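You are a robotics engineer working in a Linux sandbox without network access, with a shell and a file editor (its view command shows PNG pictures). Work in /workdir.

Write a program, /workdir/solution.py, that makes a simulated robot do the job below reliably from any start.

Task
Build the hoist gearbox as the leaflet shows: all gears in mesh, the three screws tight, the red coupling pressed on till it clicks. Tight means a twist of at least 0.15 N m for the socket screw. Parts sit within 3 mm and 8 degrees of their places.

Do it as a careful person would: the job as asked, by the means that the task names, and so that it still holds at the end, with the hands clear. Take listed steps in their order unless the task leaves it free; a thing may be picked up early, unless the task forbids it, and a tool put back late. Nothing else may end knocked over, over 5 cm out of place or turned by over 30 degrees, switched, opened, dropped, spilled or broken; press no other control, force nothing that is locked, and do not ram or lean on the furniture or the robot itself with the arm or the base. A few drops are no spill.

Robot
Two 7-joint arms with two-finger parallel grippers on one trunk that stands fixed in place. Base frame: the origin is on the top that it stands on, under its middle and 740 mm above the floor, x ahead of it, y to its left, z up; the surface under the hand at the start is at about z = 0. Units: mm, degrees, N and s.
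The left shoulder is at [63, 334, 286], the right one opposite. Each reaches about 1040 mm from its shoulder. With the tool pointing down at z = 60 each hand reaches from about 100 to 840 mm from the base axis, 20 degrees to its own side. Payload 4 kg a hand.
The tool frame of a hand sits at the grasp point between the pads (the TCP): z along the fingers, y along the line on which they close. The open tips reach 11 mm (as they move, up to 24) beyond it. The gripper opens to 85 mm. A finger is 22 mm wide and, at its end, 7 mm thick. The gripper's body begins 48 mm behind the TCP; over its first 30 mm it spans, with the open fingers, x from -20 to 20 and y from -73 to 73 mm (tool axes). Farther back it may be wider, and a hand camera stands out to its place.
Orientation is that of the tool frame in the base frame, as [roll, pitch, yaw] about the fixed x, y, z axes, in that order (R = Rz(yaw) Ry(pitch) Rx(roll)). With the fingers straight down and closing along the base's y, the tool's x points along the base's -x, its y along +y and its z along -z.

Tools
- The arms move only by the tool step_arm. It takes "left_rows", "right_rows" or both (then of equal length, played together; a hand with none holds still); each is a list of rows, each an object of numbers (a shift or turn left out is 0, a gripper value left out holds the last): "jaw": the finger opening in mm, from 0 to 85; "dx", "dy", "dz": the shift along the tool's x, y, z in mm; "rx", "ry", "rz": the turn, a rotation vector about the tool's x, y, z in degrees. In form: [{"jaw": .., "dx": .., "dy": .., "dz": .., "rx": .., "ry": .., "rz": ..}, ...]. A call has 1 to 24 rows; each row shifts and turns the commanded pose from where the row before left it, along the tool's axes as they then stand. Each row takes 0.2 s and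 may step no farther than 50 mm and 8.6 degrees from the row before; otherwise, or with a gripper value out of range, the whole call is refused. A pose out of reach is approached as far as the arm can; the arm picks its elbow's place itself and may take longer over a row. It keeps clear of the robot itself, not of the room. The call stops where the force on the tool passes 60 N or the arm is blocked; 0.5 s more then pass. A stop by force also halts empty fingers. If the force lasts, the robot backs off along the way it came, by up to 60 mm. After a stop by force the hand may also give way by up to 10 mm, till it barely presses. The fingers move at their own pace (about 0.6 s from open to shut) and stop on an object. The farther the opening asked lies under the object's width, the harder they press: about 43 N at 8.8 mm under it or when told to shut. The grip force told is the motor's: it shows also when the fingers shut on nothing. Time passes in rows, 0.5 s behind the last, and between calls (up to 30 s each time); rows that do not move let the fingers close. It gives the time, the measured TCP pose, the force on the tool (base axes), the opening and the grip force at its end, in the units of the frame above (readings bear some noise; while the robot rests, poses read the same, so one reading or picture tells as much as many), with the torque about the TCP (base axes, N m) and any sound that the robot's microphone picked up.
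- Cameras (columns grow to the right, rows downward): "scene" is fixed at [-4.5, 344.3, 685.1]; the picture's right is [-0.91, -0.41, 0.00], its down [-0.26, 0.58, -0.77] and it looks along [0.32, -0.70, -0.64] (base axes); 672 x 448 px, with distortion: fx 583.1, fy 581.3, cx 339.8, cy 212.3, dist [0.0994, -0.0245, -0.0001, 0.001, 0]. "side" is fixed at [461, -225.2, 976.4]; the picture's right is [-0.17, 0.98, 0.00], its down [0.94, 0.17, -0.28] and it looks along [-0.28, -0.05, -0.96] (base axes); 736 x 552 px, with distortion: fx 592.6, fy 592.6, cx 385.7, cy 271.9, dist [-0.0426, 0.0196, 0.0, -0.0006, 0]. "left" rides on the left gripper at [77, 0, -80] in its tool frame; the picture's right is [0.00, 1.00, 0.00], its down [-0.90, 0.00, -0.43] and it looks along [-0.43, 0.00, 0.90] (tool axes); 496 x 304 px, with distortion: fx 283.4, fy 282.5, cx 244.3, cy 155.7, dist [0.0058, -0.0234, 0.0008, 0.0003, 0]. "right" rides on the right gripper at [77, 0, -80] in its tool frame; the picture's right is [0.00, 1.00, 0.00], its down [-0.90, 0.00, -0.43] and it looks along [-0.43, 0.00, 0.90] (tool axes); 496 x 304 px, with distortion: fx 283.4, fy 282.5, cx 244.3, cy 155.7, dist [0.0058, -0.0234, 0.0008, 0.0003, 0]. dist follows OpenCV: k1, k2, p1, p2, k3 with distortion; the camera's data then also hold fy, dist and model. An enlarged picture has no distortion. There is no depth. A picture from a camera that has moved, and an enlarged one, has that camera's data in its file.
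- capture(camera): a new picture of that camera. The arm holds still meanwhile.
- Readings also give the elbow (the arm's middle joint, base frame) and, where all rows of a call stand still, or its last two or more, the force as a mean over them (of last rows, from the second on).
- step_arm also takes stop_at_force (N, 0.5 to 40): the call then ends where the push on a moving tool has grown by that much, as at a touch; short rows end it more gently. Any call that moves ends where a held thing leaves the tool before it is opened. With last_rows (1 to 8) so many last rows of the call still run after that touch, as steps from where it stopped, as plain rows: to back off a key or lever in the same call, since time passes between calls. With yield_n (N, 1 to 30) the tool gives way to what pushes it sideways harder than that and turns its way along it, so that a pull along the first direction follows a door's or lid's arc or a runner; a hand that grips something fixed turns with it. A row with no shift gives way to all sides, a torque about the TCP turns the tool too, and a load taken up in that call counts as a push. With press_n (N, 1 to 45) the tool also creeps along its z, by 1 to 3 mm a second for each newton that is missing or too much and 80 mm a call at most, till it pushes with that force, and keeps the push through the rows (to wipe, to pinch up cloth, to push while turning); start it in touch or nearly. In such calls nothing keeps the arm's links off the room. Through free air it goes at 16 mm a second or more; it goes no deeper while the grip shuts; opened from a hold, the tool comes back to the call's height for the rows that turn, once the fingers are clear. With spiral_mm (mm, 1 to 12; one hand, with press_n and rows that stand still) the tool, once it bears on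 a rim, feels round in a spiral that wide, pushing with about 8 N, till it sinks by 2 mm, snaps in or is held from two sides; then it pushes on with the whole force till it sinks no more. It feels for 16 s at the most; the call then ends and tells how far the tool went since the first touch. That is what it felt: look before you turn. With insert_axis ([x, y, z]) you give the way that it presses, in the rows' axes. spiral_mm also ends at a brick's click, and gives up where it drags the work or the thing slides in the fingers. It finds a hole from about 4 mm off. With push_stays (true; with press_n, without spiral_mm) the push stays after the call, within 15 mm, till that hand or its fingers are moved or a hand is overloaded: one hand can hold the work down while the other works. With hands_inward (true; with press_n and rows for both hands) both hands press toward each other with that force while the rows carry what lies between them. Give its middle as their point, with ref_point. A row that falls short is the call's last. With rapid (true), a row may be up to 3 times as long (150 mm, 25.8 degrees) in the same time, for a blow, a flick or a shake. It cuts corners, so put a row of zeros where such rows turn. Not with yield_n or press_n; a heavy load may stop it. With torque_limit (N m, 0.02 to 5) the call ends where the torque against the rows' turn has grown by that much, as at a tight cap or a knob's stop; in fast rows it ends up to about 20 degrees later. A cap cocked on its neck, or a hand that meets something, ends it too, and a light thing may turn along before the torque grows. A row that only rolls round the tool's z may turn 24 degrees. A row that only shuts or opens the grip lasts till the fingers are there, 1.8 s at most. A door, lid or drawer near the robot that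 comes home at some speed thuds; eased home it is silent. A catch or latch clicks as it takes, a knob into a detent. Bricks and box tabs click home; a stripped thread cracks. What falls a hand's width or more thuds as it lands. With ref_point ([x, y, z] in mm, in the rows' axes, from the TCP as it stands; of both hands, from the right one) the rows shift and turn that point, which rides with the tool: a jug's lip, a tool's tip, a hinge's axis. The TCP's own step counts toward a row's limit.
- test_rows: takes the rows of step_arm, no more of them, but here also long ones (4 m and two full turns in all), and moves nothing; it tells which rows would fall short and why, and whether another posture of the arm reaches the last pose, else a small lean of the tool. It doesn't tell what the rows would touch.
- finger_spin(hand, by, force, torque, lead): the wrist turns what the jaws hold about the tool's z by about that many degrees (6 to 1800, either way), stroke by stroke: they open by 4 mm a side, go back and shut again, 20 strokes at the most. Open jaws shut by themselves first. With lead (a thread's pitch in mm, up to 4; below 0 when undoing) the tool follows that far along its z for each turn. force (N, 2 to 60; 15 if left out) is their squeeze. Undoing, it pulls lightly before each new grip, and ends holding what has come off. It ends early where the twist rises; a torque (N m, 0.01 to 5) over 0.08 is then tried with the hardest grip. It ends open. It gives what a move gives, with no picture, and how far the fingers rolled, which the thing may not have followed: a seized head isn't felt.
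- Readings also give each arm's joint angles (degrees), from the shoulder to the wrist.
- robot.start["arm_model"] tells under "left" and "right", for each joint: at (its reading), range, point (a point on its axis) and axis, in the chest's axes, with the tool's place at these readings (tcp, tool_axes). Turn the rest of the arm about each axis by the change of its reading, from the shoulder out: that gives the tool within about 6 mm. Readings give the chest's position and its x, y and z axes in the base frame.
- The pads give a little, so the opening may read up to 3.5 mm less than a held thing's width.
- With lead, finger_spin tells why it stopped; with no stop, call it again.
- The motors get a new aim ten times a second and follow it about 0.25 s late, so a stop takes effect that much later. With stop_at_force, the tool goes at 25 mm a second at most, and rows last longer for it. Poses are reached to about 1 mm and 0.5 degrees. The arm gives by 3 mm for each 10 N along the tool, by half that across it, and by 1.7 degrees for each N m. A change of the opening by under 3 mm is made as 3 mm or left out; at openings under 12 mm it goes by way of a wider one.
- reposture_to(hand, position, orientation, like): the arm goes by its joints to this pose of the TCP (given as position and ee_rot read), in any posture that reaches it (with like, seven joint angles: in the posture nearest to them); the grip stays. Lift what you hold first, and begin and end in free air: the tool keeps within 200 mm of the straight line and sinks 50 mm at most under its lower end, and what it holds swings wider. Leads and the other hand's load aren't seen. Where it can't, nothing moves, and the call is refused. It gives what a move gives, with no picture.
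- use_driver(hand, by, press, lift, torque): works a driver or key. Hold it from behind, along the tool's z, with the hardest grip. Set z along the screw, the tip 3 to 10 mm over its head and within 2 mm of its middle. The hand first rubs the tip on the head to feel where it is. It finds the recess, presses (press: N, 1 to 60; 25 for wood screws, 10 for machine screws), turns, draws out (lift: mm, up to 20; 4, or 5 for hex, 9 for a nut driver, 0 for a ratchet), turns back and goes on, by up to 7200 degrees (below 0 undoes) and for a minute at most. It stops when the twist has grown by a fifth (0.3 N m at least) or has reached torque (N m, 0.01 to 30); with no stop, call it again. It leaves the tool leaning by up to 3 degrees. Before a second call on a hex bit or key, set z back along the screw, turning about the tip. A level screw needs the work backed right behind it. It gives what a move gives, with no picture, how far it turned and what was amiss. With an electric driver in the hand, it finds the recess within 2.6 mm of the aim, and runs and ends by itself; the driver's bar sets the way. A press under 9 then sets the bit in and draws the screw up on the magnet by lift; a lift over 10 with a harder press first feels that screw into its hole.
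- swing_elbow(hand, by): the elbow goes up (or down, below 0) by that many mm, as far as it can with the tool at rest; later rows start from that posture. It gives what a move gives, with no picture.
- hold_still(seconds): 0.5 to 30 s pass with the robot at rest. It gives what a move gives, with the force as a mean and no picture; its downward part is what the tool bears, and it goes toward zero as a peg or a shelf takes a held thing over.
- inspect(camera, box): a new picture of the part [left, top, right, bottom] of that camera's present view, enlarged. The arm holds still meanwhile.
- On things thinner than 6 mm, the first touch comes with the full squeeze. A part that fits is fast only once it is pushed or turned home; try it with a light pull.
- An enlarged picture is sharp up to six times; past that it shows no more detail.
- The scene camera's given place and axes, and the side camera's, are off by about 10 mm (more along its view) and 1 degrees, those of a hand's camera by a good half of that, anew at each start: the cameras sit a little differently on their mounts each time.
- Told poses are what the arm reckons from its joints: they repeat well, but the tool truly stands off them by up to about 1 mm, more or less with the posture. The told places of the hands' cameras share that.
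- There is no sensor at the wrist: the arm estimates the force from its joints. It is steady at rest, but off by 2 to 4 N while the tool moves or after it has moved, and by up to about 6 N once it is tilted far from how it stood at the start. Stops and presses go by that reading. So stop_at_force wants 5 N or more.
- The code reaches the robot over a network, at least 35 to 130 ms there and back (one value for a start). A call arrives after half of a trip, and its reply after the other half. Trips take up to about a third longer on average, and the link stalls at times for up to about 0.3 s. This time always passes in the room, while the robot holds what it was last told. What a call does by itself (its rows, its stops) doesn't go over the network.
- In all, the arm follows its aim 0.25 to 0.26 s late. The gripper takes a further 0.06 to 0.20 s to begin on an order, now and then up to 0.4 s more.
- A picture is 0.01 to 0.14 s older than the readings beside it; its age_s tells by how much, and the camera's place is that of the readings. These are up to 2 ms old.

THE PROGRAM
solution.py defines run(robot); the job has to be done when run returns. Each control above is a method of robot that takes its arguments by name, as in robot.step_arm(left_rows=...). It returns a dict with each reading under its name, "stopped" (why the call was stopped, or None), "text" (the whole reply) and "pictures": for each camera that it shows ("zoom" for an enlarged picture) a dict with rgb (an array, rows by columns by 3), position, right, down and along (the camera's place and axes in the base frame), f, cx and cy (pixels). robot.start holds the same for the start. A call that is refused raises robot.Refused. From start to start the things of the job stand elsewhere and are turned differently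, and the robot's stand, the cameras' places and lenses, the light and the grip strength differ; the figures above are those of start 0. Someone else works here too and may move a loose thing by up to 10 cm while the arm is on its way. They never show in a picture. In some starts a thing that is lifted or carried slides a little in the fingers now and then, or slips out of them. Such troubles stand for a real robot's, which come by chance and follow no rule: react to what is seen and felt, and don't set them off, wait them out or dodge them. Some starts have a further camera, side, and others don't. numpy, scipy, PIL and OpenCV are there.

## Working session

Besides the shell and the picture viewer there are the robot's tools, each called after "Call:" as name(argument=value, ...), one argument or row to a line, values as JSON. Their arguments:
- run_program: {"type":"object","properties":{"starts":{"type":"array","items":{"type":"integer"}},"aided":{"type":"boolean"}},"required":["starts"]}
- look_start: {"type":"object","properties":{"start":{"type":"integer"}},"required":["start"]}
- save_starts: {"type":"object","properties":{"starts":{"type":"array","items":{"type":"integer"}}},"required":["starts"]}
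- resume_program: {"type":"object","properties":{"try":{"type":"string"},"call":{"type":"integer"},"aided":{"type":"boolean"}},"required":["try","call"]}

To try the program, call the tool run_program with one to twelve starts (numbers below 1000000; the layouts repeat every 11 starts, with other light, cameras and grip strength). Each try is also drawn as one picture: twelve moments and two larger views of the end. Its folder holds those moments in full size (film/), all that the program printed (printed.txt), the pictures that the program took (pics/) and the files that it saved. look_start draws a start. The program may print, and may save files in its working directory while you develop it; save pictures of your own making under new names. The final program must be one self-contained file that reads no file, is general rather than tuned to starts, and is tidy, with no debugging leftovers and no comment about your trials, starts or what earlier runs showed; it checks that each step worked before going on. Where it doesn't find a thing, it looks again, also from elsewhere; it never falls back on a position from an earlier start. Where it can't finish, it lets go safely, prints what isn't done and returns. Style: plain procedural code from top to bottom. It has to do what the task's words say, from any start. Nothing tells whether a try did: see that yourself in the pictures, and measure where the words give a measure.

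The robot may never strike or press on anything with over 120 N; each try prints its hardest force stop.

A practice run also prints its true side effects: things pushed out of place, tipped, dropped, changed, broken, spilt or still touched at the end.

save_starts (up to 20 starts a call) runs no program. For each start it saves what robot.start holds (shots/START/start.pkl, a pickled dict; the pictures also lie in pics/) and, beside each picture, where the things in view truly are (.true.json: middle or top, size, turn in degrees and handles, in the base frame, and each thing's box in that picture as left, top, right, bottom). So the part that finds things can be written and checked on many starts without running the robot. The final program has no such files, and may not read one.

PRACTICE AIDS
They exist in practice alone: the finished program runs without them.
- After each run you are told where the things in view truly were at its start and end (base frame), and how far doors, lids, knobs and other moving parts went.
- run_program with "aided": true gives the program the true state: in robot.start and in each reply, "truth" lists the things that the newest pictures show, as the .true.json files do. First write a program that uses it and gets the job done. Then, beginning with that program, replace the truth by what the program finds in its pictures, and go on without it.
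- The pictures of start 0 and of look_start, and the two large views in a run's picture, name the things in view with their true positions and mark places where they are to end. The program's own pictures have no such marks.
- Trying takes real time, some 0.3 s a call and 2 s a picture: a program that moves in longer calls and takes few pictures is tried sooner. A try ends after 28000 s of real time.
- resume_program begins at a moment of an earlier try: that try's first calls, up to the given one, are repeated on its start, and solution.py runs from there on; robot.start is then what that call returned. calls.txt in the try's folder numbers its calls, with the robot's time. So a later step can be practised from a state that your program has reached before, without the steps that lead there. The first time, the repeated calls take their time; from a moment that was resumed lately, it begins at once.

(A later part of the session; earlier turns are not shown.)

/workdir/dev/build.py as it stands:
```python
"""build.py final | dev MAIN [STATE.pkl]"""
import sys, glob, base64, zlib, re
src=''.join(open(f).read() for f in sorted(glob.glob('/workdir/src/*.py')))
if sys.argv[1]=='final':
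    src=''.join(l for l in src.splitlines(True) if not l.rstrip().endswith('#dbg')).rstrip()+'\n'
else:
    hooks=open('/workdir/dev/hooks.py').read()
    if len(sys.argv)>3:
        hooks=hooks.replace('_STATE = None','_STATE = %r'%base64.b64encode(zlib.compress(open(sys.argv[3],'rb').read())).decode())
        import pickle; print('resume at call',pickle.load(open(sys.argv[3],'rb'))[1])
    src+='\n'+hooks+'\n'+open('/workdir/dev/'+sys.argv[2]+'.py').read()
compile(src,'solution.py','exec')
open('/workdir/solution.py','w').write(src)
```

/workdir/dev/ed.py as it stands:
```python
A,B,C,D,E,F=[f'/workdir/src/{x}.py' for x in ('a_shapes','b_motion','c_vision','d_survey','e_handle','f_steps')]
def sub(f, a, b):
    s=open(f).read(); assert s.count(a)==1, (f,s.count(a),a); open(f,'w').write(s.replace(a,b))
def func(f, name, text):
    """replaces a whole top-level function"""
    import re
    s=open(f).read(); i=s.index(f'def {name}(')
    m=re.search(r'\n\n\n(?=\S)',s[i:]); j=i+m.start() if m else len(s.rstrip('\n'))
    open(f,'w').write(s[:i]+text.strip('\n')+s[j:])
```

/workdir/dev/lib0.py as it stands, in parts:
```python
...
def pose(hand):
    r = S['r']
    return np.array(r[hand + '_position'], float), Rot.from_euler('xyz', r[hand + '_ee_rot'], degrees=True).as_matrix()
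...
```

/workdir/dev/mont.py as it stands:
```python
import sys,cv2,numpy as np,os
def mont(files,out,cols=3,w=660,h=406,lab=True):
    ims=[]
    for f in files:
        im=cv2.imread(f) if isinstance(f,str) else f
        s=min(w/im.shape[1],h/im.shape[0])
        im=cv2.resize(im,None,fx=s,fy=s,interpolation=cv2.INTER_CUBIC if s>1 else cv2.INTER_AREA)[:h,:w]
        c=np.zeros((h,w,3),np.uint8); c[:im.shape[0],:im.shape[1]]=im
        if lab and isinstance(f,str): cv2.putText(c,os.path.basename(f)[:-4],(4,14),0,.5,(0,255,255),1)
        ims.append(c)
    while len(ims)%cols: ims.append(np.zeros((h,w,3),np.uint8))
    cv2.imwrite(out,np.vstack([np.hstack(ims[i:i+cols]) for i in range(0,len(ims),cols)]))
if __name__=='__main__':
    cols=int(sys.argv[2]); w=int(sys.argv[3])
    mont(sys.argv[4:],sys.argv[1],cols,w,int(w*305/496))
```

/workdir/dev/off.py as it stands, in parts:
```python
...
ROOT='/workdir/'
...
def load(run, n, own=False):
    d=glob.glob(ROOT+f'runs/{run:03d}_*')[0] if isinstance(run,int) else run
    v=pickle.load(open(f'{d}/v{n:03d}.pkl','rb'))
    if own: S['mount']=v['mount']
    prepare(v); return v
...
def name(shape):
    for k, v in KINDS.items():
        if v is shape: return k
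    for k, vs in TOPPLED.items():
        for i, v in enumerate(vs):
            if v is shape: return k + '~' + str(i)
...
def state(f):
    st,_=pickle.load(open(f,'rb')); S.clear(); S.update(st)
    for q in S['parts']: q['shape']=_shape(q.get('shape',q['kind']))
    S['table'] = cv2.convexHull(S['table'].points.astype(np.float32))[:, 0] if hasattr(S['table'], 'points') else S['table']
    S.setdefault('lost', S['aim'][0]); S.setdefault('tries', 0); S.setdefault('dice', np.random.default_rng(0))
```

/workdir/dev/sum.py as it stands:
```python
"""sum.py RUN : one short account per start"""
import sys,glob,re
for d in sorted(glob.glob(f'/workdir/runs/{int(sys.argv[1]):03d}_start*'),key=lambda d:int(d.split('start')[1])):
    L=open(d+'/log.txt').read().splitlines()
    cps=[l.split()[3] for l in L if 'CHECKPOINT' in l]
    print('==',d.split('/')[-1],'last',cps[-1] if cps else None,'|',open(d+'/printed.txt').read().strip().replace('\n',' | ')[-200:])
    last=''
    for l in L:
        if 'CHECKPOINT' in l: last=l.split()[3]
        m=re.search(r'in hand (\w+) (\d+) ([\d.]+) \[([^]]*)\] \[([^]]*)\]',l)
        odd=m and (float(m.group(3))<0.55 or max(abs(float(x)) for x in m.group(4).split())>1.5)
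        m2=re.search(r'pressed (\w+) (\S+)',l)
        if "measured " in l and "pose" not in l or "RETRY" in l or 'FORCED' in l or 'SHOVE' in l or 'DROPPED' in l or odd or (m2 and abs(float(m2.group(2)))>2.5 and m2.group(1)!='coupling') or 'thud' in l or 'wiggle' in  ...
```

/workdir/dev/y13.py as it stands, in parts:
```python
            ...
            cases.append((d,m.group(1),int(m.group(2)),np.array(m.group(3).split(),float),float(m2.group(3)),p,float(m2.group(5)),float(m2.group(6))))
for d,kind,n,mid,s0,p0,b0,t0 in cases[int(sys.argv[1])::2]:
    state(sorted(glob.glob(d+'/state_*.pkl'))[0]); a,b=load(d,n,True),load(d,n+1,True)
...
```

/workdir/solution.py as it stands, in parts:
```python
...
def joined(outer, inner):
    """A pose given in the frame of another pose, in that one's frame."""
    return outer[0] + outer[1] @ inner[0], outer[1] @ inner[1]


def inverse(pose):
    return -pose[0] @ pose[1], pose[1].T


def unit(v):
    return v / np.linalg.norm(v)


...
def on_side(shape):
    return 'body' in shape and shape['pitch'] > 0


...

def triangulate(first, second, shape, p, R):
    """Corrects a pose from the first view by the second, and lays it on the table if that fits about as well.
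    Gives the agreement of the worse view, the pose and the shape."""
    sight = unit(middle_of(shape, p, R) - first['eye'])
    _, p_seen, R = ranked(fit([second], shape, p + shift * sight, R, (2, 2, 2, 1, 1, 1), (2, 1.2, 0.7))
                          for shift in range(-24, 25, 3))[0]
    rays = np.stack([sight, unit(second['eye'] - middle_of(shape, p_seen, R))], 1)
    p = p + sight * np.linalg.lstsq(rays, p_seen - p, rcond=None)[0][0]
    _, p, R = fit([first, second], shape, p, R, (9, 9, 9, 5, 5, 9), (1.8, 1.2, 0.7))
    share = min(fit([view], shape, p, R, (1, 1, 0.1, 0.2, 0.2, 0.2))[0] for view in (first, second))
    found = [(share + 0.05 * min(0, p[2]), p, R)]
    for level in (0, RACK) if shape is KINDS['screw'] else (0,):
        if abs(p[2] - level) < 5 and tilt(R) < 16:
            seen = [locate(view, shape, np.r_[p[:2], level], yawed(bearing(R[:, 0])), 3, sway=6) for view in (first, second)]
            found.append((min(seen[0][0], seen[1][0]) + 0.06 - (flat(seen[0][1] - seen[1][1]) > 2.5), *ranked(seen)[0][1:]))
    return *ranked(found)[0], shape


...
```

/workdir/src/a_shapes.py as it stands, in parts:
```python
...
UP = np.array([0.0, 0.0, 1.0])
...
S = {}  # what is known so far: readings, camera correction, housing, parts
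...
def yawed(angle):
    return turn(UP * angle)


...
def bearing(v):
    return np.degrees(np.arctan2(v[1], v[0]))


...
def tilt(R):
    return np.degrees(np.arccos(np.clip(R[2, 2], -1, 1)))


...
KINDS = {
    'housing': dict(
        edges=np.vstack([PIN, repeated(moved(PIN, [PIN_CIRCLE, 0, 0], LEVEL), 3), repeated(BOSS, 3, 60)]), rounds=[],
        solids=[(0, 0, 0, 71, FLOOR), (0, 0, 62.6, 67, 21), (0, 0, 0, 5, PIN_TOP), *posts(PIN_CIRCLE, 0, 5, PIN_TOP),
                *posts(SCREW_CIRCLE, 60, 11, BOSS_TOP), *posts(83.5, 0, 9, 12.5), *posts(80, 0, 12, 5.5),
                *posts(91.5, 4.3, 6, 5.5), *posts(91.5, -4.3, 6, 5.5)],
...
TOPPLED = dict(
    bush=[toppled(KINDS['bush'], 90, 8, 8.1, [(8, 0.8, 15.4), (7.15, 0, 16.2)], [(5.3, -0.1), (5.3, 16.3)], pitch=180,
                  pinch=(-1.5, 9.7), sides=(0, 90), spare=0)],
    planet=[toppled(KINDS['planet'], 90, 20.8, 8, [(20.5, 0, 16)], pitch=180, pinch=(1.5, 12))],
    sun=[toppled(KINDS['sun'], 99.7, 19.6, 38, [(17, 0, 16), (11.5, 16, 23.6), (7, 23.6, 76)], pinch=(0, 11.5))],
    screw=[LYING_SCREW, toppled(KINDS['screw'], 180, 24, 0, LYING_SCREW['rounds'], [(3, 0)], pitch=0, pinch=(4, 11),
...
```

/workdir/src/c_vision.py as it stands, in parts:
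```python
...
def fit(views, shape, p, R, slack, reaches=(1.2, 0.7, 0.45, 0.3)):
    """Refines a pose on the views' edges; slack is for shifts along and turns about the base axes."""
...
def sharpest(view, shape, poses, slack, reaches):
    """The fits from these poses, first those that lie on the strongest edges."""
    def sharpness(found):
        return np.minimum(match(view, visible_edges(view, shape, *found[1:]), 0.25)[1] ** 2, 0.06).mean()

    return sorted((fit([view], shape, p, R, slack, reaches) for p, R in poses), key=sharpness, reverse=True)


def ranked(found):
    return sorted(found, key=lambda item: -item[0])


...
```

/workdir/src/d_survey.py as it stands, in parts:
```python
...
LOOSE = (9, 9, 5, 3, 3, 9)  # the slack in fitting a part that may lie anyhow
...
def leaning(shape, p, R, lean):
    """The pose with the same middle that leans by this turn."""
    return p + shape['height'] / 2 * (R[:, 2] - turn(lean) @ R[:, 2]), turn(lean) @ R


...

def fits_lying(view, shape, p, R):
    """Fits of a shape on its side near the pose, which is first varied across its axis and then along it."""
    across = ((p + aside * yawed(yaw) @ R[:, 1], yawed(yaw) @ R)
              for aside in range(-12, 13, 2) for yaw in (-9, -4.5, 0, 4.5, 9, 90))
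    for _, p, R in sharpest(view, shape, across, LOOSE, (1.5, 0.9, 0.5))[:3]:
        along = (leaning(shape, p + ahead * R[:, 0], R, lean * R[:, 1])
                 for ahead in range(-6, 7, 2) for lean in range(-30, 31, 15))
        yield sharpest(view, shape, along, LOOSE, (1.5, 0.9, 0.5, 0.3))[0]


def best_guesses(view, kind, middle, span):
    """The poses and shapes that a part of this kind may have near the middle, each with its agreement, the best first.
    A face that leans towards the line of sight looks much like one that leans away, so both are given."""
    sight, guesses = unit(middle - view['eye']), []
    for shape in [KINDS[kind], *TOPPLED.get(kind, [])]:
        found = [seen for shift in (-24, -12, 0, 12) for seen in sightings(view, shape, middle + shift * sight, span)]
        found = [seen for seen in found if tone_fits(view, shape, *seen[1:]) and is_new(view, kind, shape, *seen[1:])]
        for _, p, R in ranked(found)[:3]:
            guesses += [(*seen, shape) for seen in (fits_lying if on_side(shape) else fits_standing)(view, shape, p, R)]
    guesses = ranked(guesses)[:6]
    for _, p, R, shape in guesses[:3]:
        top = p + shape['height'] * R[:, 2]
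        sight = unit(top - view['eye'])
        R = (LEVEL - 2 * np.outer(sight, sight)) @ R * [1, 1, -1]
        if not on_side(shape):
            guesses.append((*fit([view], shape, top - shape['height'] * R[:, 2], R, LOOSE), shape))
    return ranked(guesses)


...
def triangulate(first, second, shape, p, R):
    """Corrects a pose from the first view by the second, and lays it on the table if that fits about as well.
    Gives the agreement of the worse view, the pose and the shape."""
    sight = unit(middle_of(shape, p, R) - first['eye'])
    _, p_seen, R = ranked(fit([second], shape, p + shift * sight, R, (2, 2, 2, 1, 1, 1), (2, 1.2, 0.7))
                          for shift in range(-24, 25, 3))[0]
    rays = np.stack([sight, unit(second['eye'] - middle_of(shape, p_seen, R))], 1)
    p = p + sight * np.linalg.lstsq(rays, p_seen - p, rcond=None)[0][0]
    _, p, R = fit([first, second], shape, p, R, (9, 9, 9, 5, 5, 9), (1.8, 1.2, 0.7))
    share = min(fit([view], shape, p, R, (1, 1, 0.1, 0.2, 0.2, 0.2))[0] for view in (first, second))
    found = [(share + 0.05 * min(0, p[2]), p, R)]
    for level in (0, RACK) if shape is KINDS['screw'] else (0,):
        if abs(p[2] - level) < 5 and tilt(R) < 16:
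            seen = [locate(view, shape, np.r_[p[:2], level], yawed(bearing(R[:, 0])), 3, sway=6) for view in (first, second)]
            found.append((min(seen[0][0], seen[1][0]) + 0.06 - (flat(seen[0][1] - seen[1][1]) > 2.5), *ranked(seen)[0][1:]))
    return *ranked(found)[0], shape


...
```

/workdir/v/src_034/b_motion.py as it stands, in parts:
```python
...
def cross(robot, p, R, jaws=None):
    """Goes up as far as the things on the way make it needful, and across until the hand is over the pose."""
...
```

```bash
cd /workdir && cat > /tmp/e5.py <<'EOF'
import sys; sys.path.insert(0,'/workdir/dev')
from ed import *
func(D,'fits_lying','''
def fits_lying(view, shape, p, R):
    """Fits of a shape on its side, along or across the pose. That is first varied sideways, and then lengthwise."""
    for axes in (R, yawed(90) @ R):
        across = ((p + aside * axes[:, 1], yawed(yaw) @ axes) for aside in range(-12, 13, 2) for yaw in np.linspace(-9, 9, 5))
        for _, q, Q in sharpest(view, shape, across, LOOSE, (1.5, 0.9, 0.5))[:2]:
            along = (leaning(shape, q + ahead * Q[:, 0], Q, lean * Q[:, 1])
                     for ahead in range(-6, 7, 2) for lean in range(-30, 31, 15))
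            yield sharpest(view, shape, along, LOOSE, (1.5, 0.9, 0.5, 0.3))[0]
''')
sub(D,"""    _, p, R = fit([first, second], shape, p, R, (9, 9, 9, 5, 5, 9), (1.8, 1.2, 0.7))
""","""    poses = [leaning(shape, p + shift * sight, R, lean * R[:, 1]) for shift in (0, -5, 5) for lean in (0, -12, 12)]
    _, p, R = ranked(fit([first, second], shape, *pose, (9, 9, 9, 5, 5, 9), (1.8, 1.2, 0.7)) for pose in poses)[0]
""")
EOF
python3 /tmp/e5.py; cd dev; sed -i "s/for d,kind,n,mid,s0,p0,b0,t0 in cases\[/cases=[c for c in cases if '030_' not in c[0] and c[1]!='coupling' or c[2] in (34,38,40,32)]\nfor d,kind,n,mid,s0,p0,b0,t0 in cases[/" y13.py
(timeout 560 python3 y13.py 0 > /tmp/o0.txt 2>&1 & timeout 560 python3 y13.py 1 > /tmp/o1.txt 2>&1; wait); sort /tmp/o0.txt /tmp/o1.txt
```

```text
/037_start0 sun~0 151 21s was 0.63 now 0.57 [ 301. -115.   27.] [-0.5 -0.5 -1.5] -1 19 16
/037_start2 bush~0 114 9s was 0.47 now 0.44 [452. -77.   7.] [-1.2 16.1 -4.4] -1 11 11
/037_start2 bush~0 116 9s was 0.49 now 0.43 [452. -76.   0.] [ 3.6 -1.1 13.2] 2 0 9
/037_start2 bush~0 153 8s was 0.5 now 0.44 [452. -76.   0.] [ 3.4 -1.1 12.9] 2 0 9
/037_start2 bush~0 79 9s was 0.54 now 0.38 [453. -76.   8.] [ 1.6 -1.1  4.2] -90 10 8
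/037_start2 screw~0 260 13s was 0.55 now 0.58 [ 319. -281.   -0.] [ 0. -0.  0.] 0 0 0
/037_start6 screw~0 176 12s was 0.48 now 0.41 [ 463. -112.    0.] [3.2 3.  3.9] 90 0 11
/037_start7 bush~0 104 10s was 0.78 now 0.77 [ 262. -115.   16.] [-0.7 -0.8 -0.3] 1 7 3
/037_start7 bush~0 76 8s was 0.69 now 0.65 [ 251. -143.   16.] [2.  0.7 0.8] -1 6 10
/037_start7 sun~0 157 17s was 0.61 now 0.65 [ 300. -116.   25.] [0.5 0.7 0.2] 0 18 18
/037_start8 bush~0 116 7s was 0.67 now 0.66 [ 284. -129.   16.] [ 0.6 -0.2  0.1] 0 5 9
/037_start8 bush~0 74 7s was 0.62 now 0.68 [ 296. -138.   19.] [1.5 0.5 2.6] 1 32 39
/038_start4 sun~0 129 27s was 0.46 now 0.66 [ 301. -107.   22.] [-0.2 -2.8  5.4] 1 19 18
/038_start4 sun~0 163 27s was 0.61 now 0.47 [ 301. -110.   28.] [-1.5  3.2 -5.6] 0 18 18
/038_start4 sun~0 20 29s was 0.4 now 0.60 [ 297. -111.   30.] [ 4.4 -0.2 -2.9] 1 2 18
/038_start4 sun~0 57 28s was 0.34 now 0.62 [ 296. -109.   31.] [ 5.5 -1.  -3.6] 8 2 16
030_start27 bush~0 38 9s was 0.73 now 0.74 [ 260. -466.   -0.] [-0. -0. -0.] 0 0 0
030_start27 bush~0 40 9s was 0.71 now 0.69 [ 203. -198.   -0.] [-0.  0.  0.] 0 0 0
030_start27 screw~0 34 12s was 0.73 now 0.73 [ 277. -485.   -0.] [-0.1 -0.1  0. ] 0 0 0
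030_start27 sun~0 32 26s was 0.75 now 0.74 [295.  78.  -0.] [-0.  0. -0.] 0 0 0
035_start28 bush~0 36 7s was 0.66 now 0.65 [ 282. -106.   15.] [0.8 0.9 0.3] 0 3 6
037_start10 bush~0 152 8s was 0.67 now 0.24 [233. -81.  16.] [-1.  -0.9  4.6] 90 3 13
```

```bash
cd /workdir/dev; cat > y14.py <<'EOF'
from off import *
for d,kind,n,mid in ((ROOT+'runs/037_start10','bush',152,[233,-81,26.]),(ROOT+'runs/038_start4','sun',163,[290.2,-109.08,36.])):
    state(sorted(glob.glob(d+'/state_*.pkl'))[0]); a,b=load(d,n,True),load(d,n+1,True)
    S['parts']=[dict(q,shape=TOPPLED[q['shape'][:-2]][int(q['shape'][-1])] if '~' in q['shape'] else KINDS[q['shape']]) for q in a['parts']]
    for g in best_guesses(a,kind,np.array(mid),22):
        s,p,R,sh=triangulate(a,b,g[3],*g[1:3])
        print(name(sh),round(g[0],2),g[1].round(),round(bearing(g[2][:,0])),round(tilt(g[2])),'->',round(s,2),p.round(),round(bearing(R[:,0])),round(tilt(R)))
EOF
python3 y14.py
```

```text
bush~0 0.83 [230. -82.  12.] 19 11 -> 0.23 [232. -82.  21.] 17 13
bush~0 0.82 [230. -82.  11.] 19 11 -> 0.21 [231. -81.  16.] 21 13
bush~0 0.79 [230. -82.   9.] 19 10 -> 0.17 [231. -81.  15.] 20 12
bush~0 0.79 [230. -82.   9.] 19 10 -> 0.16 [231. -81.  15.] 20 12
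bush~0 0.79 [230. -82.   6.] 19 10 -> 0.21 [232. -82.  20.] 18 13
bush~0 0.79 [232. -82.  10.] -70 3 -> 0.66 [232. -81.  16.] -72 7
sun~0 0.59 [ 297. -111.   26.] 23 4 -> 0.4 [ 297. -111.   31.] 22 8
sun~0 0.52 [ 295. -109.   26.] 23 2 -> 0.47 [ 299. -107.   22.] 20 18
sun~0 0.44 [ 295. -107.   41.] 24 2 -> 0.32 [ 298. -106.   41.] 22 6
sun~0 0.44 [ 295. -122.   39.] 28 17 -> 0.3 [ 293. -121.   29.] 28 16
sun 0.37 [ 276. -115.    9.] 10 15 -> 0.17 [ 276. -115.    9.] 10 14
sun 0.36 [ 253. -127.   13.] -8 31 -> 0.19 [ 256. -128.   23.] -8 30
```

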